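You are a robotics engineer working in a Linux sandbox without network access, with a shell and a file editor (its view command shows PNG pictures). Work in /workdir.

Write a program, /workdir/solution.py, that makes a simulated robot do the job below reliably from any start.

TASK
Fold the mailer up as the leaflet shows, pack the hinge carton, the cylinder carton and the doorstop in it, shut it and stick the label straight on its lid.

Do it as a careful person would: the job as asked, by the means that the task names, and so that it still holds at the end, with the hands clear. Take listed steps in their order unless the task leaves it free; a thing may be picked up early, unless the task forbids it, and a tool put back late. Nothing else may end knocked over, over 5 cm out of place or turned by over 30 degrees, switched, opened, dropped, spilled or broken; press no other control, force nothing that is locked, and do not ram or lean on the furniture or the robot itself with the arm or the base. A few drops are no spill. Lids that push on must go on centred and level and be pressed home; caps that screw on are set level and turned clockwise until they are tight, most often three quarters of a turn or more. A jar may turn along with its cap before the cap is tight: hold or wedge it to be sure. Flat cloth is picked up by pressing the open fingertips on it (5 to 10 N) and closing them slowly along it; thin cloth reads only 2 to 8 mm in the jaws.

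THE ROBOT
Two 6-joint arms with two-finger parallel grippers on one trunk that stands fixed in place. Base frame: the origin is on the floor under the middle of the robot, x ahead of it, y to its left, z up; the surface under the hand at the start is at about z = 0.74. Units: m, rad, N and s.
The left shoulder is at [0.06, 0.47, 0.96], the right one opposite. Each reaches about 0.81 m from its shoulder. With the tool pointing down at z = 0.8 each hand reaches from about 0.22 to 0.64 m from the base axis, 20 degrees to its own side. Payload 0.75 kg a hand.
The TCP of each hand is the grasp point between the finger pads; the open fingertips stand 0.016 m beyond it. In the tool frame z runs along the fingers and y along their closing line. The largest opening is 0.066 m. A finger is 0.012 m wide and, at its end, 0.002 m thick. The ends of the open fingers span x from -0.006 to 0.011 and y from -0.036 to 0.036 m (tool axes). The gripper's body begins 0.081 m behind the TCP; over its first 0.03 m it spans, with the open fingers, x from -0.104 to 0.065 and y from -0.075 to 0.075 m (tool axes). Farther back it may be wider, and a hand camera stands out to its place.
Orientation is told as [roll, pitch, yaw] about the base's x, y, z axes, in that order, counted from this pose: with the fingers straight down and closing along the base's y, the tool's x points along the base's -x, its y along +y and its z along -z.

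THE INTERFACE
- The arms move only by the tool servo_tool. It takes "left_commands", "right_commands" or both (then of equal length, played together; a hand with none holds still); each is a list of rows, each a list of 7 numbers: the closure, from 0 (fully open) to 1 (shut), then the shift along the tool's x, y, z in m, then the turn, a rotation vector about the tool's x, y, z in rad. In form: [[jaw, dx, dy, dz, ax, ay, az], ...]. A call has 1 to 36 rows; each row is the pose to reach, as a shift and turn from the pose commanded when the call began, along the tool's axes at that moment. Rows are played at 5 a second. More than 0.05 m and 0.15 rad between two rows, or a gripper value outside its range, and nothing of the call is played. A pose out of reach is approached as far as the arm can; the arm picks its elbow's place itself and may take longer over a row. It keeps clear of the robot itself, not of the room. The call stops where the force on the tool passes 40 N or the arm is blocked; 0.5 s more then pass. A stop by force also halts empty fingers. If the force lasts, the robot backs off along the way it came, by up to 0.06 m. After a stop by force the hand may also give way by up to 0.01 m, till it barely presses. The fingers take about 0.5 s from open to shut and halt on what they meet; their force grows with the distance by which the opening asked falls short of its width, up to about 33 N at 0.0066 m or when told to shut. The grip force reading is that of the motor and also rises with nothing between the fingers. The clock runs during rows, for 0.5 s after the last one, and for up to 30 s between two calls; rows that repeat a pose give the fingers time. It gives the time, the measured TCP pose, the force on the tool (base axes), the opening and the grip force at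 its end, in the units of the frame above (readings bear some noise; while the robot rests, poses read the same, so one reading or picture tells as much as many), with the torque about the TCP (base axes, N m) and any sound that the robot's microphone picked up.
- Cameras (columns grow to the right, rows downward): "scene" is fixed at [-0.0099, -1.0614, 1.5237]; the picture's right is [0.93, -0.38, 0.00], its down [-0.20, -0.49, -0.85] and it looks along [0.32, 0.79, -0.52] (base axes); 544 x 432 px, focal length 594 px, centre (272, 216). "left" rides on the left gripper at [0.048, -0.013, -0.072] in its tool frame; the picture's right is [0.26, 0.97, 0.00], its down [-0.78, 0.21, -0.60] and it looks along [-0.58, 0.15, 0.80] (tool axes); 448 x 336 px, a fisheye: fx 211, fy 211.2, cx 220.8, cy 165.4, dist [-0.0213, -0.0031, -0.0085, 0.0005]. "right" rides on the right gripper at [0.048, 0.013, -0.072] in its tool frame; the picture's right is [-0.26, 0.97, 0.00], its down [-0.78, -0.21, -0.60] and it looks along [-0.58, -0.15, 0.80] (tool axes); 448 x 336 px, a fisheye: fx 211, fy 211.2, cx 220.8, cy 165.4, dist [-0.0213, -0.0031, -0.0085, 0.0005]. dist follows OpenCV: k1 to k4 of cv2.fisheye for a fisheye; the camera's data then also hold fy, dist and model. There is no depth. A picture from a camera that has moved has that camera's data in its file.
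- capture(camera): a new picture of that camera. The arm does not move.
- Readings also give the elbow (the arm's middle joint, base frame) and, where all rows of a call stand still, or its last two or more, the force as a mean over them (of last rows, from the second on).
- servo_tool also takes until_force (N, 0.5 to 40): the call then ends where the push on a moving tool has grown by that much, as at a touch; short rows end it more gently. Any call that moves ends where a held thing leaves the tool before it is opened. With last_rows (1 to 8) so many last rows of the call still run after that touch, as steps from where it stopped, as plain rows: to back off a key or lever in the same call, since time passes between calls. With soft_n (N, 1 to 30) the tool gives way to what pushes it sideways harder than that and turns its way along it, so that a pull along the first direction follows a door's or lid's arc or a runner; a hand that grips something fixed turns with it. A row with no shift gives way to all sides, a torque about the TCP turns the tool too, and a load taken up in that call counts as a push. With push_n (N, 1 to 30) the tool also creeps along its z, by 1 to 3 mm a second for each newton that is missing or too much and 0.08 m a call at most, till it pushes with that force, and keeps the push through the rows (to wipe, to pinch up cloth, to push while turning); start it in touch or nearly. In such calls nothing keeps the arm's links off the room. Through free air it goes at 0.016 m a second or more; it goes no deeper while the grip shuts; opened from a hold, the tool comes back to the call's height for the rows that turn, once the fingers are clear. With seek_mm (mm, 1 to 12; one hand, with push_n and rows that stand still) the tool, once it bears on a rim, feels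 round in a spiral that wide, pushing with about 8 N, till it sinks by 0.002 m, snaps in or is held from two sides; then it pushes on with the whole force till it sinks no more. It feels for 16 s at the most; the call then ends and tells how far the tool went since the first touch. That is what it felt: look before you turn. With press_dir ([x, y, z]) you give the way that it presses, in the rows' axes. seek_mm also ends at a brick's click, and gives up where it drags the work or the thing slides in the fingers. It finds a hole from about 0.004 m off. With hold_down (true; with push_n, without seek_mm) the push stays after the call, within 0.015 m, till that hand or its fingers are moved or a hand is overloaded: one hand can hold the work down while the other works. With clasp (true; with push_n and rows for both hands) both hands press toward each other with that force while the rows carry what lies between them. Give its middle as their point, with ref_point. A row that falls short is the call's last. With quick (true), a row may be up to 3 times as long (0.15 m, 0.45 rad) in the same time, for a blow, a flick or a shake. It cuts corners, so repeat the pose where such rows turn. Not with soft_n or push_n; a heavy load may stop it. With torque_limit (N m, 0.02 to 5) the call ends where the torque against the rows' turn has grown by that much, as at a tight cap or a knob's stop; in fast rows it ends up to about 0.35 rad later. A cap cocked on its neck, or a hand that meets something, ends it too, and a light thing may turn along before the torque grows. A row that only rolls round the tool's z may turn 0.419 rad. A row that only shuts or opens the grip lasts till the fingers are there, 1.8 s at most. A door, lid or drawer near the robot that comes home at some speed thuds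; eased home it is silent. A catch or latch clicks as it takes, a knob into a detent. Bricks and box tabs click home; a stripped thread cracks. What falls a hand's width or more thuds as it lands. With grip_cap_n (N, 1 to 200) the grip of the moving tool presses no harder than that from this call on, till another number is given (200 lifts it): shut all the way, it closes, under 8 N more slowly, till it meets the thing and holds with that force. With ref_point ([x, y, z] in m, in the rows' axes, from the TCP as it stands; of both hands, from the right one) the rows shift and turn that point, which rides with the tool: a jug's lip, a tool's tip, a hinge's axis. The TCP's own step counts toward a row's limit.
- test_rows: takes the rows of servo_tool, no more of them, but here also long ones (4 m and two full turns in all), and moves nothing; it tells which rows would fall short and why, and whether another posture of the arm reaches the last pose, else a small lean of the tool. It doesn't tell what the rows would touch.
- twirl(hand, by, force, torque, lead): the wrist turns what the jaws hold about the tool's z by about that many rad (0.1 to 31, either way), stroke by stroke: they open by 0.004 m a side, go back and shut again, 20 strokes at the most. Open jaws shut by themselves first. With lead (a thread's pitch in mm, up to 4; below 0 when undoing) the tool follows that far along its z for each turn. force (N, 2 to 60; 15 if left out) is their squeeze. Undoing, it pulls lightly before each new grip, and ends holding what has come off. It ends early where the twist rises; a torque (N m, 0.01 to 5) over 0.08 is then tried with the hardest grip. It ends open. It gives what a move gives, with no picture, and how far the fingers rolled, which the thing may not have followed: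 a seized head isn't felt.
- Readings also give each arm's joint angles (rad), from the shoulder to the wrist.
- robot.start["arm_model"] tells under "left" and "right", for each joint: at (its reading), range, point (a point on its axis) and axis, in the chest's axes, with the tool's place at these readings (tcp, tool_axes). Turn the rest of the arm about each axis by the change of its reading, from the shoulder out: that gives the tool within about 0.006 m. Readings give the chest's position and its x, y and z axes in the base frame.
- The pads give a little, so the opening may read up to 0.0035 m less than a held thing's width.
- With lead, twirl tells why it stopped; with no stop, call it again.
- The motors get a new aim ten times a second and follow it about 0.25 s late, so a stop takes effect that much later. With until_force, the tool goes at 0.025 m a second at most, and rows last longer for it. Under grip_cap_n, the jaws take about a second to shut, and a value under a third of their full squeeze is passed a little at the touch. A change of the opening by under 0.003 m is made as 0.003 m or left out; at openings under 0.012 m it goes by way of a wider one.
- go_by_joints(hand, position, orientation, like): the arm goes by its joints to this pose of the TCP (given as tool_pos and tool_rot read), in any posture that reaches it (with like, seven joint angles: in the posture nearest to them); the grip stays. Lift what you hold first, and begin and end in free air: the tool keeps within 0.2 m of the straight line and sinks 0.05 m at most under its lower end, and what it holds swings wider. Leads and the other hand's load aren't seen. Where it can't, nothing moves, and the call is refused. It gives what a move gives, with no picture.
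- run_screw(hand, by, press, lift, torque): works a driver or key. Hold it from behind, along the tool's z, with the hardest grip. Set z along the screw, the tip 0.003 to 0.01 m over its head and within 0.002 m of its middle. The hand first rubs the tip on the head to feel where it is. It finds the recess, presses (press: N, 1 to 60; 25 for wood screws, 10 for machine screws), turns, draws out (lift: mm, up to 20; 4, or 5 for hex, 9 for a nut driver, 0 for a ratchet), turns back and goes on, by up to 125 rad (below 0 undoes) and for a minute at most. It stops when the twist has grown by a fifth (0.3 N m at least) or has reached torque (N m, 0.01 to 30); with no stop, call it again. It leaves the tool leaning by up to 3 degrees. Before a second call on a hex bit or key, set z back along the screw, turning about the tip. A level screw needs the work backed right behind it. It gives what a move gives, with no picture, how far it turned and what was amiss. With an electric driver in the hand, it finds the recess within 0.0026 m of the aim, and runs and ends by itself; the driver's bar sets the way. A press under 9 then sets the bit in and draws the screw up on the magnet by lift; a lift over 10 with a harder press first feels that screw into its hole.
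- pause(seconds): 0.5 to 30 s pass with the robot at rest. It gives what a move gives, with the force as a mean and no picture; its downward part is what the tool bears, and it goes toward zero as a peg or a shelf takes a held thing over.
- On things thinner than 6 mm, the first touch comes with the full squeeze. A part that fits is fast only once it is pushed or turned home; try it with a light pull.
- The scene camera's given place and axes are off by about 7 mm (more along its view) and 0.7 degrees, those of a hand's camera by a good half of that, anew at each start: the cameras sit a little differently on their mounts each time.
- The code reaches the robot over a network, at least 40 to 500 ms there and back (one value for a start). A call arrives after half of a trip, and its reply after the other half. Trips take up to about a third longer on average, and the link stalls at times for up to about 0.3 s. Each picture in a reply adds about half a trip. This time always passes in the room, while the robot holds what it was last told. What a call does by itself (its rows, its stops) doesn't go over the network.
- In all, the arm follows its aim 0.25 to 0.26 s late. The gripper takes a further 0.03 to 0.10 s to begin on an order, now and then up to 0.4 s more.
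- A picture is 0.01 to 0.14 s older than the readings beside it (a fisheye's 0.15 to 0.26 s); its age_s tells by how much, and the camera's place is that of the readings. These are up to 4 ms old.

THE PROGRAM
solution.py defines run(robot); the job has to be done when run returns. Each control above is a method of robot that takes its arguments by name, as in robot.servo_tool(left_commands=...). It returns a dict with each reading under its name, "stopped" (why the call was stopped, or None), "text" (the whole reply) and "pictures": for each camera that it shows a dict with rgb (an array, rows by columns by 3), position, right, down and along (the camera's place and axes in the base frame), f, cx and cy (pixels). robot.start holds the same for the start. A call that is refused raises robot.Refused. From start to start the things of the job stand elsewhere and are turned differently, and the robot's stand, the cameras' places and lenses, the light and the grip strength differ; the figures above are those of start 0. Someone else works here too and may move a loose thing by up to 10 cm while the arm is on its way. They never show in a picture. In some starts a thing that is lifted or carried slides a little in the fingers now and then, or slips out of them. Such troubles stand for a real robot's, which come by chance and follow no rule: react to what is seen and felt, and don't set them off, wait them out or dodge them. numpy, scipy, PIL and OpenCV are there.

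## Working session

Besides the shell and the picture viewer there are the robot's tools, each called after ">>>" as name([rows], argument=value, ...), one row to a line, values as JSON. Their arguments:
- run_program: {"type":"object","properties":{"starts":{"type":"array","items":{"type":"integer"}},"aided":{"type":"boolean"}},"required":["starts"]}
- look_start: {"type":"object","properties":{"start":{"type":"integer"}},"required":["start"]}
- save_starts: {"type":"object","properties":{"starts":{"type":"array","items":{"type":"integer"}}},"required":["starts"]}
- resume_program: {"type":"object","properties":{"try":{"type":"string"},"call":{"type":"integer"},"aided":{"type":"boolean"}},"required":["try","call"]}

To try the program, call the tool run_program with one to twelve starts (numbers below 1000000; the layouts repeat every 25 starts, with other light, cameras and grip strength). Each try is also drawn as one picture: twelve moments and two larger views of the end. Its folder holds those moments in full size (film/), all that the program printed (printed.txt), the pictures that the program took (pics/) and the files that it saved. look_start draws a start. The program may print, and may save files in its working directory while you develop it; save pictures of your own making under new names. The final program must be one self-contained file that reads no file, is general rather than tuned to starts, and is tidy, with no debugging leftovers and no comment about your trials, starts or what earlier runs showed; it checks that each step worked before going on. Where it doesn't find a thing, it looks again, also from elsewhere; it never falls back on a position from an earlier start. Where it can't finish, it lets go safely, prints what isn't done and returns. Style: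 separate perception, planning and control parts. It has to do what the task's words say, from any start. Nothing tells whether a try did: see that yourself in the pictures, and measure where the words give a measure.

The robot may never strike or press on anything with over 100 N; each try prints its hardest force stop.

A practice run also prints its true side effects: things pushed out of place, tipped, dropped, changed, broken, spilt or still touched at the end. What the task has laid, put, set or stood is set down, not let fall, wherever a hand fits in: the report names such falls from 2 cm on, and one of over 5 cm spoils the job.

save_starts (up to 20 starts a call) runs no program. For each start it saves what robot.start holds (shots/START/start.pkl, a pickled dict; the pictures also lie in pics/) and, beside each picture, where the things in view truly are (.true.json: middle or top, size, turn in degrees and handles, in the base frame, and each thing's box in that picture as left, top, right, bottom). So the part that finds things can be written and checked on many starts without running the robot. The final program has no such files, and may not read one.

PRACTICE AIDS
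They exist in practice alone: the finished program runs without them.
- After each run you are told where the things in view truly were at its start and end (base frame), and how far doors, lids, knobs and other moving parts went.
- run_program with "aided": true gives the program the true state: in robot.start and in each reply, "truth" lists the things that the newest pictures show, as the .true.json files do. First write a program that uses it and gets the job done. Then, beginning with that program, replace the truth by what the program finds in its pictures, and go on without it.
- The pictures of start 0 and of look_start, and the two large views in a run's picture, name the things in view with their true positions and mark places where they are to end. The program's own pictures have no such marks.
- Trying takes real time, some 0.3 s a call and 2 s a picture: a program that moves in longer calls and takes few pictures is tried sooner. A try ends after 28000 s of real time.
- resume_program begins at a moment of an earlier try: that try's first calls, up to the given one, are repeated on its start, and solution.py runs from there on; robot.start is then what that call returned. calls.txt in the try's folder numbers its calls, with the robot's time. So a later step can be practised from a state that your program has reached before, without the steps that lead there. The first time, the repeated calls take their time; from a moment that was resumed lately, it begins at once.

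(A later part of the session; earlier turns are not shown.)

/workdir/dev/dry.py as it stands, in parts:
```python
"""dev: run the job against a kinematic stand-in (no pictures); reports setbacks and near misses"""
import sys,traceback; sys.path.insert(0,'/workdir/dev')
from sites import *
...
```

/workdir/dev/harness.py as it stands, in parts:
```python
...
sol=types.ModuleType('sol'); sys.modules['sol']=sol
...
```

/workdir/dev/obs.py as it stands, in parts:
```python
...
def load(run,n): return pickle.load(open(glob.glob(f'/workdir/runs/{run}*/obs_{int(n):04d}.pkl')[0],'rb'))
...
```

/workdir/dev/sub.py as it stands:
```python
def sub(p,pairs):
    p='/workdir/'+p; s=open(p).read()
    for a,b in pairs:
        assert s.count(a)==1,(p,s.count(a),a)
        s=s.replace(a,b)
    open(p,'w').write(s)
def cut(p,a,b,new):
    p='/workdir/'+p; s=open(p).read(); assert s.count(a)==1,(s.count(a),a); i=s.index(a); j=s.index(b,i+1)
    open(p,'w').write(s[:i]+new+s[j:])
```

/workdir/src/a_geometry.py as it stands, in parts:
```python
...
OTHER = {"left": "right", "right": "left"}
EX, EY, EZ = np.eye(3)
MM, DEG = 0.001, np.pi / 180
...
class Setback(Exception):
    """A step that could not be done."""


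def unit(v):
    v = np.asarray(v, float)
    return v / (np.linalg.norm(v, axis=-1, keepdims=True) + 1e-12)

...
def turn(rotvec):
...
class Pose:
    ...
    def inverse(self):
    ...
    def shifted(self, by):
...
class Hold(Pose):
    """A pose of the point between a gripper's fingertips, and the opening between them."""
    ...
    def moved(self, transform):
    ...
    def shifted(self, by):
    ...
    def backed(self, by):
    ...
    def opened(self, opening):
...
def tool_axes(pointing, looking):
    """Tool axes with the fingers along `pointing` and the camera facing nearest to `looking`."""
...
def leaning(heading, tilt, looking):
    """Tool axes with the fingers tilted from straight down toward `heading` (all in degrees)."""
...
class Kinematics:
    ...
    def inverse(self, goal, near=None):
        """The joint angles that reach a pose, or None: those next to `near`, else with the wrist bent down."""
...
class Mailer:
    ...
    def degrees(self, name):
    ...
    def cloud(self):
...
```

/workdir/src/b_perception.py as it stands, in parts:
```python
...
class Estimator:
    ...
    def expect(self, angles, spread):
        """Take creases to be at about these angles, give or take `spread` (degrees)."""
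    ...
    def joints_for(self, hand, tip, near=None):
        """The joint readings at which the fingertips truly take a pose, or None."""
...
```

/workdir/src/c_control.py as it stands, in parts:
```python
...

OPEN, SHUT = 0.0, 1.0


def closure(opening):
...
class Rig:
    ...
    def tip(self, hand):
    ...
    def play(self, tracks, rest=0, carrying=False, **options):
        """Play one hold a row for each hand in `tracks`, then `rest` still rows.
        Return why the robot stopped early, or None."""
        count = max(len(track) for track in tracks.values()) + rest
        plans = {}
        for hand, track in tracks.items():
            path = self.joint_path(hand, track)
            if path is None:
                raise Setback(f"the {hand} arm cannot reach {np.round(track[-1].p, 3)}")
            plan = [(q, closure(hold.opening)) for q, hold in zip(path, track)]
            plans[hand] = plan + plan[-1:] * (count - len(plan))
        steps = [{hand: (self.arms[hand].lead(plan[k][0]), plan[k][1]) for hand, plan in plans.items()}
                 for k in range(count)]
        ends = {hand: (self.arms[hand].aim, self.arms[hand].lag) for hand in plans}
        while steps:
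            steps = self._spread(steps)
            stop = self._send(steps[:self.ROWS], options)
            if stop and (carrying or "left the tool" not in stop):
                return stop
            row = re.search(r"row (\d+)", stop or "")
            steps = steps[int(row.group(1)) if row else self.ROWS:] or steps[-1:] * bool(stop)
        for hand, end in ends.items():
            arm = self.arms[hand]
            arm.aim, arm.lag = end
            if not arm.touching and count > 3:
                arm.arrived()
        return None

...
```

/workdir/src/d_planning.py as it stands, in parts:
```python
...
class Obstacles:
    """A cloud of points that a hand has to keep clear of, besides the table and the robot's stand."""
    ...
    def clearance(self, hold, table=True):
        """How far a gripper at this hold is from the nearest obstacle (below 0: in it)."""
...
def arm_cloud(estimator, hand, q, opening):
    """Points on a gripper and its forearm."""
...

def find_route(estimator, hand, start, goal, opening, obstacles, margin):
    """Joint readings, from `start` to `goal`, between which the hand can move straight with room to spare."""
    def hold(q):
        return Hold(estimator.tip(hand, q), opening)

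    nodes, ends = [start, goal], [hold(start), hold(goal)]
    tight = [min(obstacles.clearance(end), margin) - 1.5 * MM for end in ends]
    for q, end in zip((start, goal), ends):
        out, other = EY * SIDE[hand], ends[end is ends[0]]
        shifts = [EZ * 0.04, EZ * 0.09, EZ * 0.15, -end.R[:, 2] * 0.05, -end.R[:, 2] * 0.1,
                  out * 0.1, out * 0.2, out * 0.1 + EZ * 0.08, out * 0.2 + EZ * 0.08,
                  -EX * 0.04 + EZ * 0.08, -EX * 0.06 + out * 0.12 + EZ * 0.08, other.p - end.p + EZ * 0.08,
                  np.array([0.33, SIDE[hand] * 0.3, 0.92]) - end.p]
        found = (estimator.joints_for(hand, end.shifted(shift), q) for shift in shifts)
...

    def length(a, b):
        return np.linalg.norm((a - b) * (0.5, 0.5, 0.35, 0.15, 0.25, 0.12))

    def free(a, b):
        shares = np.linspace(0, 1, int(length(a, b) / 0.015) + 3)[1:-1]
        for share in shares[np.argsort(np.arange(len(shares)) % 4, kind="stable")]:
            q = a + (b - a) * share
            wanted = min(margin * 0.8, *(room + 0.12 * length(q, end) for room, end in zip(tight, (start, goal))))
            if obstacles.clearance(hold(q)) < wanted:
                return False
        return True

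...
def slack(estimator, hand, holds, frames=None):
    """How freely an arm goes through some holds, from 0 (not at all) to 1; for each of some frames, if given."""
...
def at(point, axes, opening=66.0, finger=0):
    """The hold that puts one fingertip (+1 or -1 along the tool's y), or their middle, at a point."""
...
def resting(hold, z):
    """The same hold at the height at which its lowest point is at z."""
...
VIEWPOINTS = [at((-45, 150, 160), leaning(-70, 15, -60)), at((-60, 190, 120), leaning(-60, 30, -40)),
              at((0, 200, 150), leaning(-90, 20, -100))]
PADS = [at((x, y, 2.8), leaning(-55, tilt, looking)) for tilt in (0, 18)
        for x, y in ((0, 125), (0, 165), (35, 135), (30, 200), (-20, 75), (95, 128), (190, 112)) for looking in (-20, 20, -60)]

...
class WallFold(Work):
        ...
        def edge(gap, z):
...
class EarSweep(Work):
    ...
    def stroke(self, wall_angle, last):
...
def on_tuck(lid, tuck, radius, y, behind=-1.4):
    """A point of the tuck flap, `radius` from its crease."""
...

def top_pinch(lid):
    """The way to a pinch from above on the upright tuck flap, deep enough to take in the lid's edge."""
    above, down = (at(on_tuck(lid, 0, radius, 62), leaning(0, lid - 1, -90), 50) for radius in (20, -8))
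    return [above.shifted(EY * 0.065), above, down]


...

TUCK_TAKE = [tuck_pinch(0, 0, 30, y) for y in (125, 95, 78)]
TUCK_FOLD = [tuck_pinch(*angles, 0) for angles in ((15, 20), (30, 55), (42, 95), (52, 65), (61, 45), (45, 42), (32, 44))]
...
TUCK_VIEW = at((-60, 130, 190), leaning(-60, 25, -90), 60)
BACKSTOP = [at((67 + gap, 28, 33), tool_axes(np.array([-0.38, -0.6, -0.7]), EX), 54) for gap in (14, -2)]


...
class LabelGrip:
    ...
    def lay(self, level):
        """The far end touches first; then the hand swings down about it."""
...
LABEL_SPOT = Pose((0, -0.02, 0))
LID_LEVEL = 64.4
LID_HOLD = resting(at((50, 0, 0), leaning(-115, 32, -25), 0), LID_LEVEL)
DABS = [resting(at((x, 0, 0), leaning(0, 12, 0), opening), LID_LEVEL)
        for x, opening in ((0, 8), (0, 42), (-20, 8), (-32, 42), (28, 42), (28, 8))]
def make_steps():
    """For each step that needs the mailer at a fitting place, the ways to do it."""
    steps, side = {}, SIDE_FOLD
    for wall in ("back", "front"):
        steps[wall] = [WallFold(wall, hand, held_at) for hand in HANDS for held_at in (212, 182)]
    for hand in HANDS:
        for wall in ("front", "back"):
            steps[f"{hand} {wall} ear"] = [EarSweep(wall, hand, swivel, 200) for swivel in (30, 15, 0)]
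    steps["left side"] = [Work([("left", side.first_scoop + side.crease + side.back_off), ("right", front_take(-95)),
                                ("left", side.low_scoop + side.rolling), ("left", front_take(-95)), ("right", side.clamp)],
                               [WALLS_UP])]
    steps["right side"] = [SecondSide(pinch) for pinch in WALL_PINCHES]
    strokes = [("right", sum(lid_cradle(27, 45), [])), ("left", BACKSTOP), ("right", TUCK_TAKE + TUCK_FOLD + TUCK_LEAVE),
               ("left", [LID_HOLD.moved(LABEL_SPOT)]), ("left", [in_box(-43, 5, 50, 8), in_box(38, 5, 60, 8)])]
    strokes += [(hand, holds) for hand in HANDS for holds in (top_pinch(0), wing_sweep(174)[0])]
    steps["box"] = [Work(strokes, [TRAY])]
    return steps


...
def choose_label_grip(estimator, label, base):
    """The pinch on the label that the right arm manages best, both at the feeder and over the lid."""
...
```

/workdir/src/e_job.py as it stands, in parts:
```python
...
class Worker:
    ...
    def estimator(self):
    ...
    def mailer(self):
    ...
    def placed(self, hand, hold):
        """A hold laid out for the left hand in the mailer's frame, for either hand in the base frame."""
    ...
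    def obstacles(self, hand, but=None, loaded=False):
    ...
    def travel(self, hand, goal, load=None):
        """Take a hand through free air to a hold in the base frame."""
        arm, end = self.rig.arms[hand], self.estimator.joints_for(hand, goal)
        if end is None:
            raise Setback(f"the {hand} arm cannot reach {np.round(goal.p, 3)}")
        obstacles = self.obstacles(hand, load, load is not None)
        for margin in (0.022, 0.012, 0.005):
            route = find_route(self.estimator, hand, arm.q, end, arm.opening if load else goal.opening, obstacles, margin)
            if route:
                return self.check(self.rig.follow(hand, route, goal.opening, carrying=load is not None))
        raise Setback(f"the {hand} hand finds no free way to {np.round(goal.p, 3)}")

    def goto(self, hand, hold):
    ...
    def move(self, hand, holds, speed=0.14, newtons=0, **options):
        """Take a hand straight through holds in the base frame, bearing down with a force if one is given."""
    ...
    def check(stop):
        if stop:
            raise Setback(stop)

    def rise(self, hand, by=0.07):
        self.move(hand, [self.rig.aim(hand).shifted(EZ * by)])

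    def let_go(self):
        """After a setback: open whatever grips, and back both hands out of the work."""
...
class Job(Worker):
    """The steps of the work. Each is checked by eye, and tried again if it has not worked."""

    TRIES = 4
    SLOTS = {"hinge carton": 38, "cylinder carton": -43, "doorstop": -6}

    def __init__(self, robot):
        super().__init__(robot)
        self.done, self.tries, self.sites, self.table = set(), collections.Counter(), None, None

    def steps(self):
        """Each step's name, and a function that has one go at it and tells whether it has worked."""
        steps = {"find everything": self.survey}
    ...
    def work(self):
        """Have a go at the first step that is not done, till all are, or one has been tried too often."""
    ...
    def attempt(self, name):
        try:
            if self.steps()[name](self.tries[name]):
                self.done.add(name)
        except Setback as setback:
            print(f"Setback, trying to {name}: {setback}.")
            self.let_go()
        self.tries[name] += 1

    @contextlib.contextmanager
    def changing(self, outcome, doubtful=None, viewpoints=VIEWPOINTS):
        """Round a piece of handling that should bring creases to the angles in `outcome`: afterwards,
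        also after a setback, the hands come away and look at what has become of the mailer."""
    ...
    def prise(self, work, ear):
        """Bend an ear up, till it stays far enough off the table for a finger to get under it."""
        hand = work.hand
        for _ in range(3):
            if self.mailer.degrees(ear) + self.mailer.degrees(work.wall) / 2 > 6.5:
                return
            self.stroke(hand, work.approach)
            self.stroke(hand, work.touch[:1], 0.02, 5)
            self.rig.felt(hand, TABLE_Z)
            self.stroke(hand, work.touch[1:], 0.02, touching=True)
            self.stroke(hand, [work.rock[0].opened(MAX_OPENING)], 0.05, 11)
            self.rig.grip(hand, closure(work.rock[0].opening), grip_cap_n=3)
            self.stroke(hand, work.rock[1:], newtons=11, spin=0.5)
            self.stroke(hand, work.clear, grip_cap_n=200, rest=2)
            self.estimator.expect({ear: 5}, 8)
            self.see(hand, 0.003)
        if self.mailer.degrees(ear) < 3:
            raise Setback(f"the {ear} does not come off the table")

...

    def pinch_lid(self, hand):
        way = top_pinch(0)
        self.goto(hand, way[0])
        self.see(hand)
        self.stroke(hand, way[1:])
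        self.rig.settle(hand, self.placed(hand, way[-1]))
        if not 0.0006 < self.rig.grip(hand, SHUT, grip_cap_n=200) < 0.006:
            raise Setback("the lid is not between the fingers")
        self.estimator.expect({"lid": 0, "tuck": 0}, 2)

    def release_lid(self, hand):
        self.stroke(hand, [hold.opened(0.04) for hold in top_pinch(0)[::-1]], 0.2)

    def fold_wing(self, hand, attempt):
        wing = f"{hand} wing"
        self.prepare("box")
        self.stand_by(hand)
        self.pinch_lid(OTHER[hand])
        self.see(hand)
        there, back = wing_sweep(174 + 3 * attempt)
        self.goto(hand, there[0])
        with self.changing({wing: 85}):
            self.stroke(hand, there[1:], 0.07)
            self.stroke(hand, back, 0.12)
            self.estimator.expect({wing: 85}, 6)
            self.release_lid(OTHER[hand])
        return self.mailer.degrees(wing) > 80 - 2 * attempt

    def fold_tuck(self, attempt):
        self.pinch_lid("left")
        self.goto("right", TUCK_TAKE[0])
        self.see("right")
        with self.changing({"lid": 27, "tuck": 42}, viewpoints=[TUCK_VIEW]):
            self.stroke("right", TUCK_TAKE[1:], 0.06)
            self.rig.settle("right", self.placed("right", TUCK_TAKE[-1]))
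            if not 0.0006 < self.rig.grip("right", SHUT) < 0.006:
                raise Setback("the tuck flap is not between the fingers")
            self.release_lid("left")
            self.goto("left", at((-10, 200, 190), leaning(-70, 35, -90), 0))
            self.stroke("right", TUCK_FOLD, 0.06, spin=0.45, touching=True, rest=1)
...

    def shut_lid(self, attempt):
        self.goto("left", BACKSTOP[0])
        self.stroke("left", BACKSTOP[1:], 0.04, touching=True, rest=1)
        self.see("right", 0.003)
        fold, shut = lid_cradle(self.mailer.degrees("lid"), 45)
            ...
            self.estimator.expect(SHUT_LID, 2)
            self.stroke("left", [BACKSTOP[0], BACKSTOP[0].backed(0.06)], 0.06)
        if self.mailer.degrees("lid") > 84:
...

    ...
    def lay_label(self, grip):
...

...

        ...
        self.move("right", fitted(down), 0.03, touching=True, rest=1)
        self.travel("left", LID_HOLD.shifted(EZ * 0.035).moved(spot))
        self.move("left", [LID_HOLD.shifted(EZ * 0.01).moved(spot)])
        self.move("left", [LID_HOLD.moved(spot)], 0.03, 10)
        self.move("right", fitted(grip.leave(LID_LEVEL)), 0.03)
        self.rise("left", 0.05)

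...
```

```bash
cd /workdir; cat > /tmp/e.py <<'E'
import sys; sys.path.insert(0,'/workdir/dev')
from sub import *
sub('src/d_planning.py',[
('''PADS = [at((x, y, 2.8), leaning(-55, tilt, looking)) for tilt in (0, 18)
''','''PADS = [resting(at((x, y, 0), leaning(-55, tilt, looking)), 2.8) for tilt in (0, 18)
'''),
('''def find_route(estimator, hand, start, goal, opening, obstacles, margin):
    """Joint readings, from `start` to `goal`, between which the hand can move straight with room to spare."""
    def hold(q):
        return Hold(estimator.tip(hand, q), opening)

''','''def find_route(estimator, hand, start, goal, openings, obstacles, margin):
    """Joint readings, from `start` to `goal`, between which the hand can move straight with room to spare.
    On the way it changes from the first of two openings to the second."""
    def length(a, b):
        return np.linalg.norm((a - b) * (0.5, 0.5, 0.35, 0.15, 0.25, 0.12))

    def hold(q):
        nearly_there = length(q, goal) < 0.3 * length(q, start)
        return Hold(estimator.tip(hand, q), openings[1] if nearly_there else max(openings))

'''),
('''    def length(a, b):
        return np.linalg.norm((a - b) * (0.5, 0.5, 0.35, 0.15, 0.25, 0.12))

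    def free(a, b):
        shares = np.linspace(0, 1, int(length(a, b) / 0.015) + 3)[1:-1]''','''    def free(a, b):
        shares = np.linspace(0, 1, int(length(a, b) / 0.012) + 3)[1:-1]'''),
('''def top_pinch(lid):
    """The way to a pinch from above on the upright tuck flap, deep enough to take in the lid's edge."""
    above, down = (at(on_tuck(lid, 0, radius, 62), leaning(0, lid - 1, -90), 50) for radius in (20, -8))
''','''def top_pinch(lean):
    """The way to a pinch from above on the upright tuck flap, deep enough to take in the lid's edge."""
    axes = turn(-EX * lean * DEG) @ leaning(0, -1, -90)
    above, down = (at(on_tuck(0, 0, radius, 62), axes, 50) for radius in (20, -8))
'''),
('''TUCK_TAKE = [''','''TOP_PINCHES = [top_pinch(lean) for lean in (0, 10, 20)]
TUCK_TAKE = ['''),
('''BACKSTOP = [at((67 + gap, 28, 33), tool_axes(np.array([-0.38, -0.6, -0.7]), EX), 54) for gap in (14, -2)]
''','''BACKSTOPS = [[at((67 + gap, y, 33), tool_axes(-np.array(backward), EX), opening) for gap in (14, -2)]
             for y, backward, opening in ((28, (0.38, 0.6, 0.7), 54), (42, (0.34, 0.72, 0.6), 46), (55, (0.3, 0.78, 0.55), 40))]
'''),
('''LID_HOLD = resting(at((50, 0, 0), leaning(-115, 32, -25), 0), LID_LEVEL)
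''','''LID_HOLDS = [resting(at((50, -20, 0), leaning(heading, tilt, -25), 0), LID_LEVEL) for heading, tilt in ((-115, 32), (-102, 38))]
'''),
('''("left", BACKSTOP), ("right", TUCK_TAKE''','''("left", BACKSTOPS[0]), ("right", TUCK_TAKE'''),
('''("left", [LID_HOLD.moved(LABEL_SPOT)]), ''','''("left", LID_HOLDS[:1]), '''),
('''for holds in (top_pinch(0), wing_sweep''','''for holds in (TOP_PINCHES[0], wing_sweep'''),
])
sub('src/a_geometry.py',[
('''    """A step that could not be done."""
''','''    """A step that could not be done."""


class Dropped(Setback):
    """A thing has slipped out of the hand."""
'''),
])
sub('src/e_job.py',[
('''            route = find_route(self.estimator, hand, arm.q, end, arm.opening if load else goal.opening, obstacles, margin)
''','''            route = find_route(self.estimator, hand, arm.q, end, openings, obstacles, margin)
'''),
('''        obstacles = self.obstacles(hand, load, load is not None)
''','''        obstacles = self.obstacles(hand, load, load is not None)
        openings = arm.opening, arm.opening if load else goal.opening
'''),
('''        if stop:
            raise Setback(stop)
''','''        if stop:
            raise Dropped(stop) if SLIPPED in stop else Setback(stop)

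    def easiest(self, hand, ways):
        """The first of some ways through holds that the arm takes with ease, else the least awkward one."""
        return max(ways, key=lambda way: min(slack(self.estimator, hand, [self.placed(hand, hold) for hold in way]), 0.5))
'''),
('''        except Setback as setback:
            print(f"Setback, trying to {name}: {setback}.")
            self.let_go()
        self.tries[name] += 1
''','''        except Setback as setback:
            print(f"Setback, trying to {name}: {setback}.")
            self.let_go()
            if isinstance(setback, Dropped) and self.slips < self.SLIPS:
                self.slips += 1
                return
        self.tries[name] += 1
'''),
('''    TRIES = 4
''','''    TRIES, SLIPS = 4, 12        # goes at each step; slips from the hand that do not count as one
'''),
('''        self.done, self.tries, self.sites, self.table = set(), collections.Counter(), None, None
''','''        self.done, self.tries, self.slips = set(), collections.Counter(), 0
        self.sites = self.table = None
'''),
('''        for _ in range(3):
            if self.mailer.degrees(ear) + self''','''        for newtons in (3, 4, 6):
            if self.mailer.degrees(ear) + self'''),
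('''            self.stroke(hand, work.touch[1:], 0.02, touching=True)
''','''            self.stroke(hand, work.touch[1:], 0.02, newtons)
'''),
('''        way = top_pinch(0)
        self.goto(hand, way[0])''','''        way = self.easiest(hand, TOP_PINCHES)
        self.goto(hand, way[0])'''),
('''        self.estimator.expect({"lid": 0, "tuck": 0}, 2)

    def release_lid(self, hand):
        self.stroke(hand, [hold.opened(0.04) for hold in top_pinch(0)[::-1]], 0.2)
''','''        self.estimator.expect({"lid": 0, "tuck": 0}, 2)
        return functools.partial(self.stroke, hand, [hold.opened(0.04) for hold in way[::-1]], 0.2)
'''),
('''    def pinch_lid(self, hand):
''','''    def pinch_lid(self, hand):
        """Hold the upright lid by its top. Return a function that lets go of it."""
'''),
('''        self.pinch_lid(OTHER[hand])
''','''        release = self.pinch_lid(OTHER[hand])
'''),
('''            self.release_lid(OTHER[hand])
''','''            release()
'''),
('''        self.pinch_lid("left")
''','''        release = self.pinch_lid("left")
'''),
('''            self.release_lid("left")
''','''            release()
'''),
('''        self.goto("left", BACKSTOP[0])
        self.stroke("left", BACKSTOP[1:], 0.04, touching=True, rest=1)
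''','''        behind, backstop = self.easiest("left", BACKSTOPS)
        self.goto("left", behind)
        self.stroke("left", [backstop], 0.04, touching=True, rest=1)
'''),
('''[BACKSTOP[0], BACKSTOP[0].backed(0.06)]''','''[behind, behind.backed(0.06)]'''),
('''        self.travel("left", LID_HOLD.shifted(EZ * 0.035).moved(spot))
        self.move("left", [LID_HOLD.shifted(EZ * 0.01).moved(spot)])
        self.move("left", [LID_HOLD.moved(spot)], 0.03, 10)
''','''        above, near, bearing = self.easiest("left", [[hold.shifted(EZ * z) for z in (0.035, 0.01, 0)] for hold in LID_HOLDS])
        self.goto("left", above)
        self.stroke("left", [near])
        self.stroke("left", [bearing], 0.03, 10)
'''),
])
sub('src/c_control.py',[
('''OPEN, SHUT = 0.0, 1.0
''','''OPEN, SHUT = 0.0, 1.0
SLIPPED = "left the tool"       # in the reason for a stop
'''),
('''"left the tool" not in stop''','''SLIPPED not in stop'''),
])
E
python3 /tmp/e.py; grep -n "BACKSTOP\b\|LID_HOLD\b\|top_pinch" src/*.py dev/dry.py; cat > /tmp/t1.py <<'E'
import sys; sys.path.insert(0,'/workdir/dev')
from job import *
sol.print=print
np.set_printoptions(precision=3)
job,n=pickle.load(open('/workdir/runs/074_start18/ck_16a.pkl','rb'))
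job0,n=pickle.load(open('/workdir/runs/074_start18/ck_16.pkl','rb'))
est=job.estimator
grip=choose_label_grip(job0.estimator,job0.label,job0.mailer.base)
over,down=grip.lay(LID_LEVEL)
spot=job.mailer.base@LABEL_SPOT
q=est.joints_for('right',down[-1].moved(spot)); print(q)
B=job.mailer.base.inverse()
ob=Obstacles([arm_cloud(est,'right',q,0)])
for LH in LID_HOLDS:
  q0=est.joints_for('left',VIEWPOINTS[1].moved(job.mailer.base)); q1=est.joints_for('left',LH.shifted(EZ*.035).moved(job.mailer.base))
  r=find_route(est,'left',q0,q1,(.066,0),Obstacles([job.mailer.cloud(),arm_cloud(est,'right',q,0),*job.fixed]),.022)
  for a,b in zip(r[:-1],r[1:]):
   for s in np.linspace(0,1,6):
    qq=a+(b-a)*s; h=Hold(est.tip('left',qq),.06); print(np.round(B(h.p)*1e3),round(ob.clearance(h)*1e3),round(ob.clearance(h.opened(0))*1e3))
  print([round(ob.clearance(LH.shifted(EZ*z).moved(job.mailer.base))*1e3) for z in (.035,.01,0)])
E
python3 /tmp/t1.py
```

```text
src/d_planning.py:479:def top_pinch(lean):
src/d_planning.py:491:TOP_PINCHES = [top_pinch(lean) for lean in (0, 10, 20)]
[ 1.29   0.895  1.091 -0.722  1.35   0.081]
[-60. 190. 120.] 35 45
[-40. 180. 116.] 30 48
[-19. 174. 112.] 30 45
[  2. 172. 108.] 42 47
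[ 23. 174. 104.] 52 56
[ 43. 180. 100.] 60 60
[ 43. 180. 100.] 60 60
[ 56. 146. 108.] 60 60
[ 64. 111. 117.] 54 54
[ 68.  75. 125.] 45 49
[ 67.  39. 134.] 36 36
[ 61.   4. 143.] 32 32
[ 61.   4. 143.] 32 32
[ 59.  -1. 134.] 26 26
[ 57.  -6. 126.] 21 21
[ 55. -11. 117.] 16 16
[ 53. -15. 109.] 11 11
[ 50. -20. 100.] 11 11
[11, 16, 16]
[-60. 190. 120.] 35 45
[-40. 181. 128.] 33 46
[-19. 175. 138.] 39 55
[  2. 173. 151.] 45 60
[ 22. 174. 165.] 56 60
[ 43. 180. 181.] 60 60
[ 43. 180. 181.] 60 60
[ 54. 143. 168.] 60 60
[ 61. 104. 154.] 60 60
[ 63.  63. 138.] 39 43
[ 59.  22. 120.] 28 28
[ 50. -20. 101.] 3 3
[3, 15, 16]
```

```bash
cd /workdir; cat > /tmp/e.py <<'E'
import sys; sys.path.insert(0,'/workdir/dev')
from sub import *
sub('src/e_job.py',[
('''        above, near, bearing = self.easiest("left", [[hold.shifted(EZ * z) for z in (0.035, 0.01, 0)] for hold in LID_HOLDS])
''','''        above, near, bearing = self.easiest("left", LID_HOLDS)
'''),
])
sub('src/d_planning.py',[
('''LID_HOLDS = [resting(at((50, -20, 0), leaning(heading, tilt, -25), 0), LID_LEVEL) for heading, tilt in ((-115, 32), (-102, 38))]
''','''LID_HOLDS = [[resting(at((x, -20, 0), leaning(heading, tilt, -25), 0), LID_LEVEL + z) for x, z in ((62, 32), (50, 10), (50, 0))]
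             for heading, tilt in ((-115, 32), (-102, 38))]
'''),
('''("left", LID_HOLDS[:1]), ''','''("left", LID_HOLDS[0][1:]), '''),
])
E
python3 /tmp/e.py; cat solution.py; timeout 500 python3 dev/dry.py 4 18 2>&1 | tail -30
```

```text
import sys; sys.path.insert(0,'/workdir/dev')
from job import *
def run(robot): go(robot,tries=3)
4 18s sim 835s 345 calls stick label on fixed r:638 5; stick label on fixed r:639 2; stick label on fixed r:640 -1
18 14s sim 718s 311 calls stick label on fixed r:638 6; stick label on fixed r:639 2; stick label on fixed r:640 -1
```

>>> run_program(starts=[103,105,106,107,108,111,112,114,115,116,119,124], aided=true)

```text
start 103: the program ran to its end; ended at 1008 s after 528 calls; force stops 1, the hardest at 56 N; side effects: none; picture: runs/075_start103/film.png
truly, at the start (base frame, m): mailer middle [0.36, -0.127, 0.741], turned -123.0 degrees; hinge carton middle [0.413, 0.267, 0.749], turned -54.0 degrees; mailer inside top [0.363, -0.129, 0.743], turned -123.0 degrees; cylinder carton middle [0.3, 0.192, 0.75], turned -23.0 degrees; doorstop middle [0.287, 0.314, 0.75], turned -109.0 degrees; label middle [0.318, -0.482, 0.815], turned -95.0 degrees; mailer back wall middle [0.438, -0.178, 0.741], turned to -0.0 degrees (shut 90.0, open 0.0); mailer right back ear middle [0.367, -0.284, 0.741], turned to 0.0 degrees (shut 90.0, open 0.0); mailer right outer wall middle [0.286, -0.241, 0.741], turned to 0.0 degrees (shut 90.0, open 0.0); mailer right wall top middle [0.267, -0.27, 0.741], turned to 0.0 degrees (shut 90.0, open 0.0); mailer right lid wing middle [0.453, -0.325, 0.741], turned to 0.0 degrees (shut 90.0, open 0.0); mailer right inner wall middle [0.249, -0.299, 0.741], turned to 0.0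 degrees (shut 90.0, open 0.0); mailer lid middle [0.515, -0.228, 0.741], turned to -0.0 degrees (shut 90.0, open 0.0); mailer front wall middle [0.282, -0.077, 0.741], turned to 0.0 degrees (shut 90.0, open 0.0); mailer right front ear middle [0.214, -0.184, 0.741], turned to -0.0 degrees (shut 90.0, open 0.0); mailer left back ear middle [0.506, -0.07, 0.741], turned to 0.0 degrees (shut 90.0, open 0.0)
truly, at the end (base frame, m): label middle [0.318, -0.482, 0.815], turned -95.0 degrees; mailer left wall top middle [0.374, 0.096, 0.805], turned to 79.0 degrees (shut 90.0, open 0.0); label feeder middle [0.361, -0.485, 0.777], turned -95.0 degrees; mailer left outer wall middle [0.374, 0.099, 0.773], turned to 89.7 degrees (shut 90.0, open 0.0); mailer left lid wing middle [0.374, 0.088, 0.779], turned to 89.1 degrees (shut 90.0, open 0.0); mailer left inner wall middle [0.374, 0.092, 0.775], turned to 100.2 degrees (shut 90.0, open 0.0); mailer lid middle [0.372, -0.004, 0.802], turned to 91.3 degrees (shut 90.0, open 0.0); mailer front wall middle [0.31, -0.003, 0.773], turned to 89.2 degrees (shut 90.0, open 0.0); mailer right wall top middle [0.369, -0.104, 0.805], turned to 80.4 degrees (shut 90.0, open 0.0); mailer right inner wall middle [0.369, -0.101, 0.775], turned to 98.8 degrees (shut 90.0, open 0.0); mailer right outer wall middle [0.369, -0.108, 0.773], turned to 89.6 degrees (shut 90.0, open 0.0)
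truly, parts that move: mailer back wall turns from 90 (shut) to 0 (open) degrees: -0 at the start, -0 to 91.1 on the way, 90.9 at the end; mailer right back ear turns from 90 (shut) to 0 (open) degrees: 0 at the start, -2.2 to 166.4 on the way, 89.6 at the end; mailer right outer wall turns from 90 (shut) to 0 (open) degrees: 0 at the start, 0 to 90.4 on the way, 89.6 at the end; mailer right wall top turns from 90 (shut) to 0 (open) degrees: 0 at the start, -0.2 to 99.4 on the way, 80.4 at the end; mailer right lid wing turns from 90 (shut) to 0 (open) degrees: 0 at the start, 0 to 167.1 on the way, 89.1 at the end; mailer right inner wall turns from 90 (shut) to 0 (open) degrees: 0 at the start, 0 to 108 on the way, 98.8 at the end; mailer lid turns from 90 (shut) to 0 (open) degrees: -0 at the start, -1.6 to 91.3 on the way, 91.3 at the end; mailer front wall turns from 90 (shut) to 0 (open) degrees: 0 at the start, 0 to 89.5 on the way, 89.2 at the end
FAILED at stick the label on 2x2 16x2 16x3

start 105: the program ran to its end; ended at 1153 s after 552 calls; force stops 0; side effects: none; picture: runs/075_start105/film.png
truly, at the start (base frame, m): mailer middle [0.33, -0.024, 0.741], turned -59.0 degrees; hinge carton middle [0.484, 0.244, 0.749], turned 89.0 degrees; mailer inside top [0.334, -0.022, 0.743], turned -59.0 degrees; cylinder carton middle [0.383, 0.34, 0.75], turned -76.0 degrees; doorstop middle [0.282, 0.378, 0.75], turned -31.0 degrees; label middle [0.49, -0.283, 0.815], turned -117.0 degrees; mailer back wall middle [0.41, 0.024, 0.741], turned to 0.0 degrees (shut 90.0, open 0.0); mailer front wall middle [0.251, -0.072, 0.741], turned to 0.0 degrees (shut 90.0, open 0.0); mailer right outer wall middle [0.4, -0.139, 0.741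], turned to 0.0 degrees (shut 90.0, open 0.0); mailer right back ear middle [0.475, -0.085, 0.741], turned to 0.0 degrees (shut 90.0, open 0.0); mailer left outer wall middle [0.26, 0.091, 0.741], turned to 0.0 degrees (shut 90.0, open 0.0); mailer right wall top middle [0.419, -0.169, 0.741], turned to 0.0 degrees (shut 90.0, open 0.0); mailer right front ear middle [0.318, -0.181, 0.741], turned to -0.0 degrees (shut 90.0, open 0.0); mailer left back ear middle [0.342, 0.132, 0.741], turned to 0.0 degrees (shut 90.0, open 0.0); mailer lid middle [0.488, 0.072, 0.741], turned to 0.0 degrees (shut 90.0, open 0.0); mailer left front ear middle [0.186, 0.037, 0.741], turned to -0.0 degrees (shut 90.0, open 0.0)
truly, at the end (base frame, m): label middle [0.376, -0.024, 0.804], turned -92.0 degrees; mailer right wall top middle [0.375, -0.109, 0.805], turned to 80.6 degrees (shut 90.0, open 0.0); mailer left wall top middle [0.379, 0.091, 0.805], turned to 80.8 degrees (shut 90.0, open 0.0); mailer right lid wing middle [0.376, -0.101, 0.779], turned to 89.1 degrees (shut 90.0, open 0.0); mailer right outer wall middle [0.375, -0.113, 0.773], turned to 89.6 degrees (shut 90.0, open 0.0); mailer right inner wall middle [0.375, -0.105, 0.775], turned to 98.6 degrees (shut 90.0, open 0.0); mailer left lid wing middle [0.379, 0.083, 0.779], turned to 89.1 degrees (shut 90.0, open 0.0); mailer left outer wall middle [0.379, 0.094, 0.773], turned to 89.6 degrees (shut 90.0, open 0.0); mailer left inner wall middle [0.379, 0.087, 0.775], turned to 98.5 degrees (shut 90.0, open 0.0); mailer lid middle [0.378, -0.009, 0.802], turned to 91.5 degrees (shut 90.0, open 0.0); mailer front wall middle [0.315, -0.008, 0.773], turned to 89.3 degrees (shut 90.0, open 0.0); mailer back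 wall middle [0.438, -0.01, 0.773], turned to 90.7 degrees (shut 90.0, open 0.0); label feeder middle [0.528, -0.303, 0.777], turned -117.0 degrees
truly, parts that move: mailer back wall turns from 90 (shut) to 0 (open) degrees: 0 at the start, 0 to 91.2 on the way, 90.7 at the end; mailer front wall turns from 90 (shut) to 0 (open) degrees: 0 at the start, -0.5 to 89.5 on the way, 89.3 at the end; mailer right outer wall turns from 90 (shut) to 0 (open) degrees: 0 at the start, -0.3 to 90.4 on the way, 89.6 at the end; mailer right back ear turns from 90 (shut) to 0 (open) degrees: 0 at the start, -1.8 to 167.2 on the way, 89.6 at the end; mailer left outer wall turns from 90 (shut) to 0 (open) degrees: 0 at the start, -0.1 to 90.4 on the way, 89.6 at the end; mailer right wall top turns from 90 (shut) to 0 (open) degrees: 0 at the start, -0.1 to 99.4 on the way, 80.6 at the end; mailer right front ear turns from 90 (shut) to 0 (open) degrees: -0 at the start, -2.8 to 169.2 on the way, 89.5 at the end; mailer left back ear turns from 90 (shut) to 0 (open) degrees: 0 at the start, -28.7 to 162.3 on the way, 89.6 at the end
complete

start 106: the program ran to its end; ended at 983 s after 539 calls; force stops 0; side effects: none; picture: runs/075_start106/film.png
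truly, at the start (base frame, m): mailer middle [0.306, -0.089, 0.741], turned -110.0 degrees; hinge carton middle [0.505, 0.33, 0.749], turned -80.0 degrees; mailer inside top [0.31, -0.09, 0.743], turned -110.0 degrees; cylinder carton middle [0.301, 0.348, 0.75], turned -98.0 degrees; doorstop middle [0.426, 0.204, 0.75], turned 111.0 degrees; label middle [0.387, -0.49, 0.815], turned -97.0 degrees; mailer left inner wall middle [0.375, 0.104, 0.741], turned to 0.0 degrees (shut 90.0, open 0.0); mailer left wall top middle [0.363, 0.071, 0.741], turned to 0.0 degrees (shut 90.0, open 0.0); mailer back wall middle [0.394, -0.12, 0.741], turned to -0.0 degrees (shut 90.0, open 0.0); mailer left outer wall middle [0.351, 0.038, 0.741], turned to 0.0 degrees (shut 90.0, open 0.0); mailer left front ear middle [0.262, 0.062, 0.741], turned to -0.0 degrees (shut 90.0, open 0.0); mailer front wall middle [0.219, -0.058, 0.741], turned to 0.0 degrees (shut 90.0, open 0.0); mailer left back ear middle [0.435, 0.0, 0.741], turned to 0.0 degrees (shut 90.0, open 0.0); mailer right outer wall middle [0.26, -0.216, 0.741], turned to 0.0 degrees (shut 90.0, open 0.0); mailer right back ear middle [0.349, -0.24, 0.741], turned to 0.0 degrees (shut 90.0, open 0.0); mailer lid middle [0.48, -0.151, 0.741], turned to -0.0 degrees (shut 90.0, open 0.0)
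truly, at the end (base frame, m): label middle [0.358, -0.022, 0.804], turned -91.0 degrees; mailer left wall top middle [0.359, 0.101, 0.805], turned to 81.7 degrees (shut 90.0, open 0.0); mailer right wall top middle [0.354, -0.099, 0.805], turned to 80.1 degrees (shut 90.0, open 0.0); mailer left lid wing middle [0.36, 0.093, 0.779], turned to 89.1 degrees (shut 90.0, open 0.0); mailer left outer wall middle [0.36, 0.104, 0.773], turned to 89.6 degrees (shut 90.0, open 0.0); mailer right lid wing middle [0.355, -0.092, 0.779], turned to 89.1 degrees (shut 90.0, open 0.0); mailer right outer wall middle [0.354, -0.103, 0.773], turned to 89.6 degrees (shut 90.0, open 0.0); mailer left inner wall middle [0.359, 0.097, 0.774], turned to 97.6 degrees (shut 90.0, open 0.0); mailer right inner wall middle [0.354, -0.096, 0.775], turned to 99.1 degrees (shut 90.0, open 0.0); mailer lid middle [0.357, 0.001, 0.802], turned to 91.5 degrees (shut 90.0, open 0.0); mailer front wall middle [0.295, 0.002, 0.773], turned to 89.3 degrees (shut 90.0, open 0.0); label feeder middle [0.43, -0.495, 0.777], turned -97.0 degrees
truly, parts that move: mailer left inner wall turns from 90 (shut) to 0 (open) degrees: 0 at the start, -0.2 to 102.7 on the way, 97.6 at the end; mailer left wall top turns from 90 (shut) to 0 (open) degrees: 0 at the start, -0.2 to 99.3 on the way, 81.7 at the end; mailer back wall turns from 90 (shut) to 0 (open) degrees: -0 at the start, -0 to 91.2 on the way, 90.7 at the end; mailer left outer wall turns from 90 (shut) to 0 (open) degrees: 0 at the start, -0.2 to 90.4 on the way, 89.6 at the end; mailer left front ear turns from 90 (shut) to 0 (open) degrees: -0 at the start, -26.5 to 160.8 on the way, 89.5 at the end; mailer front wall turns from 90 (shut)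 to 0 (open) degrees: 0 at the start, -0.3 to 89.4 on the way, 89.3 at the end; mailer left back ear turns from 90 (shut) to 0 (open) degrees: 0 at the start, -27.2 to 164.1 on the way, 89.6 at the end; mailer right outer wall turns from 90 (shut) to 0 (open) degrees: 0 at the start, 0 to 90.4 on the way, 89.6 at the end
complete

start 107: the program ran to its end; ended at 713 s after 299 calls; force stops 3, the hardest at 43 N; side effects: none; picture: runs/075_start107/film.png
truly, at the start (base frame, m): mailer middle [0.297, -0.042, 0.741], turned -75.0 degrees; hinge carton middle [0.471, 0.396, 0.749], turned 76.0 degrees; mailer inside top [0.301, -0.041, 0.743], turned -75.0 degrees; cylinder carton middle [0.511, 0.268, 0.75], turned 108.0 degrees; doorstop middle [0.329, 0.341, 0.75], turned 13.0 degrees; label middle [0.364, -0.396, 0.815], turned -65.0 degrees; mailer right outer wall middle [0.333, -0.173, 0.741], turned to 0.0 degrees (shut 90.0, open 0.0); mailer right back ear middle [0.419, -0.141, 0.741], turned to 0.0 degrees (shut 90.0, open 0.0); mailer back wall middle [0.387, -0.018, 0.741], turned to -0.0 degrees (shut 90.0, open 0.0); mailer right wall top middle [0.342, -0.206, 0.741], turned to 0.0 degrees (shut 90.0, open 0.0); mailer right front ear middle [0.242, -0.19, 0.741], turned to -0.0 degrees (shut 90.0, open 0.0); mailer right inner wall middle [0.351, -0.239, 0.741], turned to 0.0 degrees (shut 90.0, open 0.0); mailer front wall middle [0.207, -0.067, 0.741], turned to 0.0 degrees (shut 90.0, open 0.0); mailer left lid wing middle [0.445, 0.118, 0.741], turned to 0.0 degrees (shut 90.0, open 0.0); mailer left inner wall middle [0.243, 0.154, 0.741], turned to 0.0 degrees (shut 90.0, open 0.0); mailer left back ear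 middle [0.351, 0.105, 0.741], turned to 0.0 degrees (shut 90.0, open 0.0)
truly, at the end (base frame, m): mailer middle [0.362, 0.002, 0.741], turned -94.0 degrees; hinge carton middle [0.471, 0.396, 0.749], turned 76.0 degrees; mailer inside top [0.366, 0.002, 0.743], turned -94.0 degrees; cylinder carton middle [0.6, 0.301, 0.75], turned -61.0 degrees; doorstop middle [0.329, 0.341, 0.75], turned 13.0 degrees; label middle [0.364, -0.396, 0.815], turned -65.0 degrees; mailer right inner wall middle [0.353, -0.14, 0.826], turned to 1.2 degrees (shut 90.0, open 0.0); mailer left wall top middle [0.369, 0.102, 0.804], turned to 92.9 degrees (shut 90.0, open 0.0); mailer left lid wing middle [0.436, 0.113, 0.865], turned to 1.0 degrees (shut 90.0, open 0.0); mailer right lid wing middle [0.422, -0.118, 0.865], turned to 0.4 degrees (shut 90.0, open 0.0); mailer right wall top middle [0.353, -0.143, 0.791], turned to 47.4 degrees (shut 90.0, open 0.0); mailer tuck flap middle [0.434, -0.003, 0.952], turned to -0.0 degrees (shut 90.0, open 0.0); mailer lid middle [0.429, -0.003, 0.864], turned to -0.4 degrees (shut 90.0, open 0.0); mailer left inner wall middle [0.368, 0.098, 0.773], turned to 86.4 degrees (shut 90.0, open 0.0); mailer left outer wall middle [0.369, 0.105, 0.773], turned to 89.6 degrees (shut 90.0, open 0.0); mailer right front ear middle [0.32, -0.097, 0.773], turned to 86.4 degrees (shut 90.0, open 0.0)
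truly, parts that move: mailer right outer wall turns from 90 (shut) to 0 (open) degrees: 0 at the start, -0.4 to 90.6 on the way, 90.4 at the end; mailer right back ear turns from 90 (shut) to 0 (open) degrees: 0 at the start, -3.3 to 168.5 on the way, 90 at the end; mailer back wall turns from 90 (shut) to 0 (open) degrees: -0 at the start, -0 to 87.4 on the way, 87.4 at the end; mailer right wall top turns from 90 (shut) to 0 (open) degrees: 0 at the start, -0.2 to 83.2 on the way, 47.4 at the end; mailer right front ear turns from 90 (shut) to 0 (open) degrees: -0 at the start, -2.1 to 167.2 on the way, 86.4 at the end; mailer right inner wall turns from 90 (shut) to 0 (open) degrees: 0 at the start, 0 to 10 on the way, 1.2 at the end; mailer front wall turns from 90 (shut) to 0 (open) degrees: 0 at the start, -0.6 to 90.4 on the way, 87.5 at the end; mailer left lid wing turns from 90 (shut) to 0 (open) degrees: 0 at the start, 0 to 1.1 on the way, 1 at the end
FAILED at roll the right side 8x2 8x3

start 108: the program ran to its end; ended at 1080 s after 521 calls; force stops 0; side effects: none; picture: runs/075_start108/film.png
truly, at the start (base frame, m): mailer middle [0.308, -0.003, 0.741], turned -87.0 degrees; hinge carton middle [0.416, 0.224, 0.749], turned 153.0 degrees; mailer inside top [0.312, -0.003, 0.743], turned -87.0 degrees; cylinder carton middle [0.604, 0.229, 0.75], turned -5.0 degrees; doorstop middle [0.34, 0.371, 0.75], turned 152.0 degrees; label middle [0.541, -0.412, 0.815], turned -123.0 degrees; mailer left inner wall middle [0.297, 0.201, 0.741], turned to 0.0 degrees (shut 90.0, open 0.0); mailer left wall top middle [0.299, 0.166, 0.741], turned to 0.0 degrees (shut 90.0, open 0.0); mailer left back ear middle [0.393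, 0.129, 0.741], turned to 0.0 degrees (shut 90.0, open 0.0); mailer left outer wall middle [0.301, 0.131, 0.741], turned to 0.0 degrees (shut 90.0, open 0.0); mailer left lid wing middle [0.487, 0.121, 0.741], turned to 0.0 degrees (shut 90.0, open 0.0); mailer left front ear middle [0.21, 0.119, 0.741], turned to -0.0 degrees (shut 90.0, open 0.0); mailer back wall middle [0.401, 0.001, 0.741], turned to -0.0 degrees (shut 90.0, open 0.0); mailer right outer wall middle [0.315, -0.138, 0.741], turned to 0.0 degrees (shut 90.0, open 0.0); mailer front wall middle [0.215, -0.008, 0.741], turned to 0.0 degrees (shut 90.0, open 0.0); mailer right front ear middle [0.223, -0.135, 0.741], turned to -0.0 degrees (shut 90.0, open 0.0)
truly, at the end (base frame, m): label middle [0.369, -0.023, 0.804], turned -93.0 degrees; mailer left wall top middle [0.376, 0.092, 0.805], turned to 82.0 degrees (shut 90.0, open 0.0); mailer right wall top middle [0.366, -0.108, 0.805], turned to 81.2 degrees (shut 90.0, open 0.0); mailer left lid wing middle [0.376, 0.084, 0.779], turned to 89.1 degrees (shut 90.0, open 0.0); mailer left outer wall middle [0.376, 0.095, 0.773], turned to 89.6 degrees (shut 90.0, open 0.0); mailer left inner wall middle [0.375, 0.088, 0.774], turned to 97.3 degrees (shut 90.0, open 0.0); mailer right lid wing middle [0.367, -0.1, 0.779], turned to 89.1 degrees (shut 90.0, open 0.0); mailer right outer wall middle [0.366, -0.111, 0.773], turned to 89.6 degrees (shut 90.0, open 0.0); mailer right inner wall middle [0.366, -0.104, 0.775], turned to 98.0 degrees (shut 90.0, open 0.0); mailer lid middle [0.372, -0.008, 0.802], turned to 91.5 degrees (shut 90.0, open 0.0); mailer front wall middle [0.309, -0.005, 0.773], turned to 89.3 degrees (shut 90.0, open 0.0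); label feeder middle [0.577, -0.435, 0.777], turned -123.0 degrees
truly, parts that move: mailer left inner wall turns from 90 (shut) to 0 (open) degrees: 0 at the start, 0 to 107.1 on the way, 97.3 at the end; mailer left wall top turns from 90 (shut) to 0 (open) degrees: 0 at the start, -0.2 to 98.8 on the way, 82 at the end; mailer left back ear turns from 90 (shut) to 0 (open) degrees: 0 at the start, -25.8 to 164.1 on the way, 89.6 at the end; mailer left outer wall turns from 90 (shut) to 0 (open) degrees: 0 at the start, 0 to 90.4 on the way, 89.6 at the end; mailer left lid wing turns from 90 (shut) to 0 (open) degrees: 0 at the start, 0 to 167.3 on the way, 89.1 at the end; mailer left front ear turns from 90 (shut) to 0 (open) degrees: -0 at the start, -29.5 to 160.3 on the way, 89.5 at the end; mailer back wall turns from 90 (shut) to 0 (open) degrees: -0 at the start, -0 to 91.2 on the way, 90.7 at the end; mailer right outer wall turns from 90 (shut) to 0 (open) degrees: 0 at the start, 0 to 90.4 on the way, 89.6 at the end
complete

start 111: the program ran to its end; ended at 109 s after 63 calls; force stops 0; side effects: none; picture: runs/075_start111/film.png
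truly, at the start (base frame, m): mailer middle [0.323, -0.071, 0.741], turned -82.0 degrees; hinge carton middle [0.318, 0.232, 0.749], turned -172.0 degrees; mailer inside top [0.327, -0.07, 0.743], turned -82.0 degrees; cylinder carton middle [0.35, 0.336, 0.75], turned 176.0 degrees; doorstop middle [0.442, 0.149, 0.75], turned -46.0 degrees; label middle [0.478, -0.441, 0.815], turned -73.0 degrees; mailer left inner wall middle [0.296, 0.132, 0.741], turned to 0.0 degrees (shut 90.0, open 0.0); mailer left wall top middle [0.3, 0.098, 0.741], turned to 0.0 degrees (shut 90.0, open 0.0); mailer left back ear middle [0.397, 0.068, 0.741], turned to 0.0 degrees (shut 90.0, open 0.0); mailer left outer wall middle [0.305, 0.063, 0.741], turned to 0.0 degrees (shut 90.0, open 0.0); mailer front wall middle [0.231, -0.083, 0.741], turned to 0.0 degrees (shut 90.0, open 0.0); mailer right front ear middle [0.249, -0.209, 0.741], turned to -0.0 degrees (shut 90.0, open 0.0); mailer left lid wing middle [0.491, 0.069, 0.741], turned to 0.0 degrees (shut 90.0, open 0.0); mailer right outer wall middle [0.341, -0.205, 0.741], turned to 0.0 degrees (shut 90.0, open 0.0); mailer right wall top middle [0.346, -0.239, 0.741], turned to 0.0 degrees (shut 90.0, open 0.0); mailer left front ear middle [0.215, 0.043, 0.741], turned to -0.0 degrees (shut 90.0, open 0.0)
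truly, at the end (base frame, m): mailer middle [0.323, -0.071, 0.741], turned -82.0 degrees; hinge carton middle [0.318, 0.232, 0.749], turned -172.0 degrees; mailer inside top [0.327, -0.07, 0.743], turned -82.0 degrees; cylinder carton middle [0.35, 0.336, 0.75], turned 176.0 degrees; doorstop middle [0.442, 0.149, 0.75], turned -46.0 degrees; label middle [0.478, -0.441, 0.815], turned -73.0 degrees; mailer left wall top middle [0.3, 0.098, 0.741], turned to 0.0 degrees (shut 90.0, open 0.0); mailer left outer wall middle [0.305, 0.063, 0.741], turned to 0.0 degrees (shut 90.0, open 0.0); mailer right front ear middle [0.249, -0.209, 0.741], turned to -0.0 degrees (shut 90.0, open 0.0); mailer left inner wall middle [0.296, 0.132, 0.741], turned to 0.0 degrees (shut 90.0, open 0.0); mailer right outer wall middle [0.341, -0.205, 0.741], turned to 0.0 degrees (shut 90.0, open 0.0); mailer left front ear middle [0.215, 0.043, 0.741], turned to -0.0 degrees (shut 90.0, open 0.0); mailer right wall top middle [0.346, -0.239, 0.741], turned to 0.0 degrees (shut 90.0, open 0.0); mailer right inner wall middle [0.351, -0.273, 0.741], turned to 0.0 degrees (shut 90.0, open 0.0); mailer left back ear middle [0.397, 0.068, 0.741], turned to 0.0 degrees (shut 90.0, open 0.0); mailer front wall middle [0.231, -0.083, 0.741], turned to 0.0 degrees (shut 90.0, open 0.0)
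truly, parts that move: mailer left inner wall turns from 90 (shut) to 0 (open) degrees: 0 at the start, 0 to 0 on the way, 0 at the end; mailer left wall top turns from 90 (shut) to 0 (open) degrees: 0 at the start, 0 to 0 on the way, 0 at the end; mailer left back ear turns from 90 (shut) to 0 (open) degrees: 0 at the start, 0 to 0 on the way, 0 at the end; mailer left outer wall turns from 90 (shut) to 0 (open) degrees: 0 at the start, 0 to 0 on the way, 0 at the end; mailer front wall turns from 90 (shut) to 0 (open) degrees: 0 at the start, 0 to 0 on the way, 0 at the end; mailer right front ear turns from 90 (shut) to 0 (open) degrees: -0 at the start, -0 to -0 on the way, -0 at the end; mailer left lid wing turns from 90 (shut) to 0 (open) degrees: 0 at the start, 0 to 0 on the way, 0 at the end; mailer right outer wall turns from 90 (shut) to 0 (open) degrees: 0 at the start, 0 to 0 on the way, 0 at the end
FAILED at find everything 0x2 0x3

start 112: the program ran to its end; ended at 577 s after 270 calls; force stops 0; side effects: none; picture: runs/075_start112/film.png
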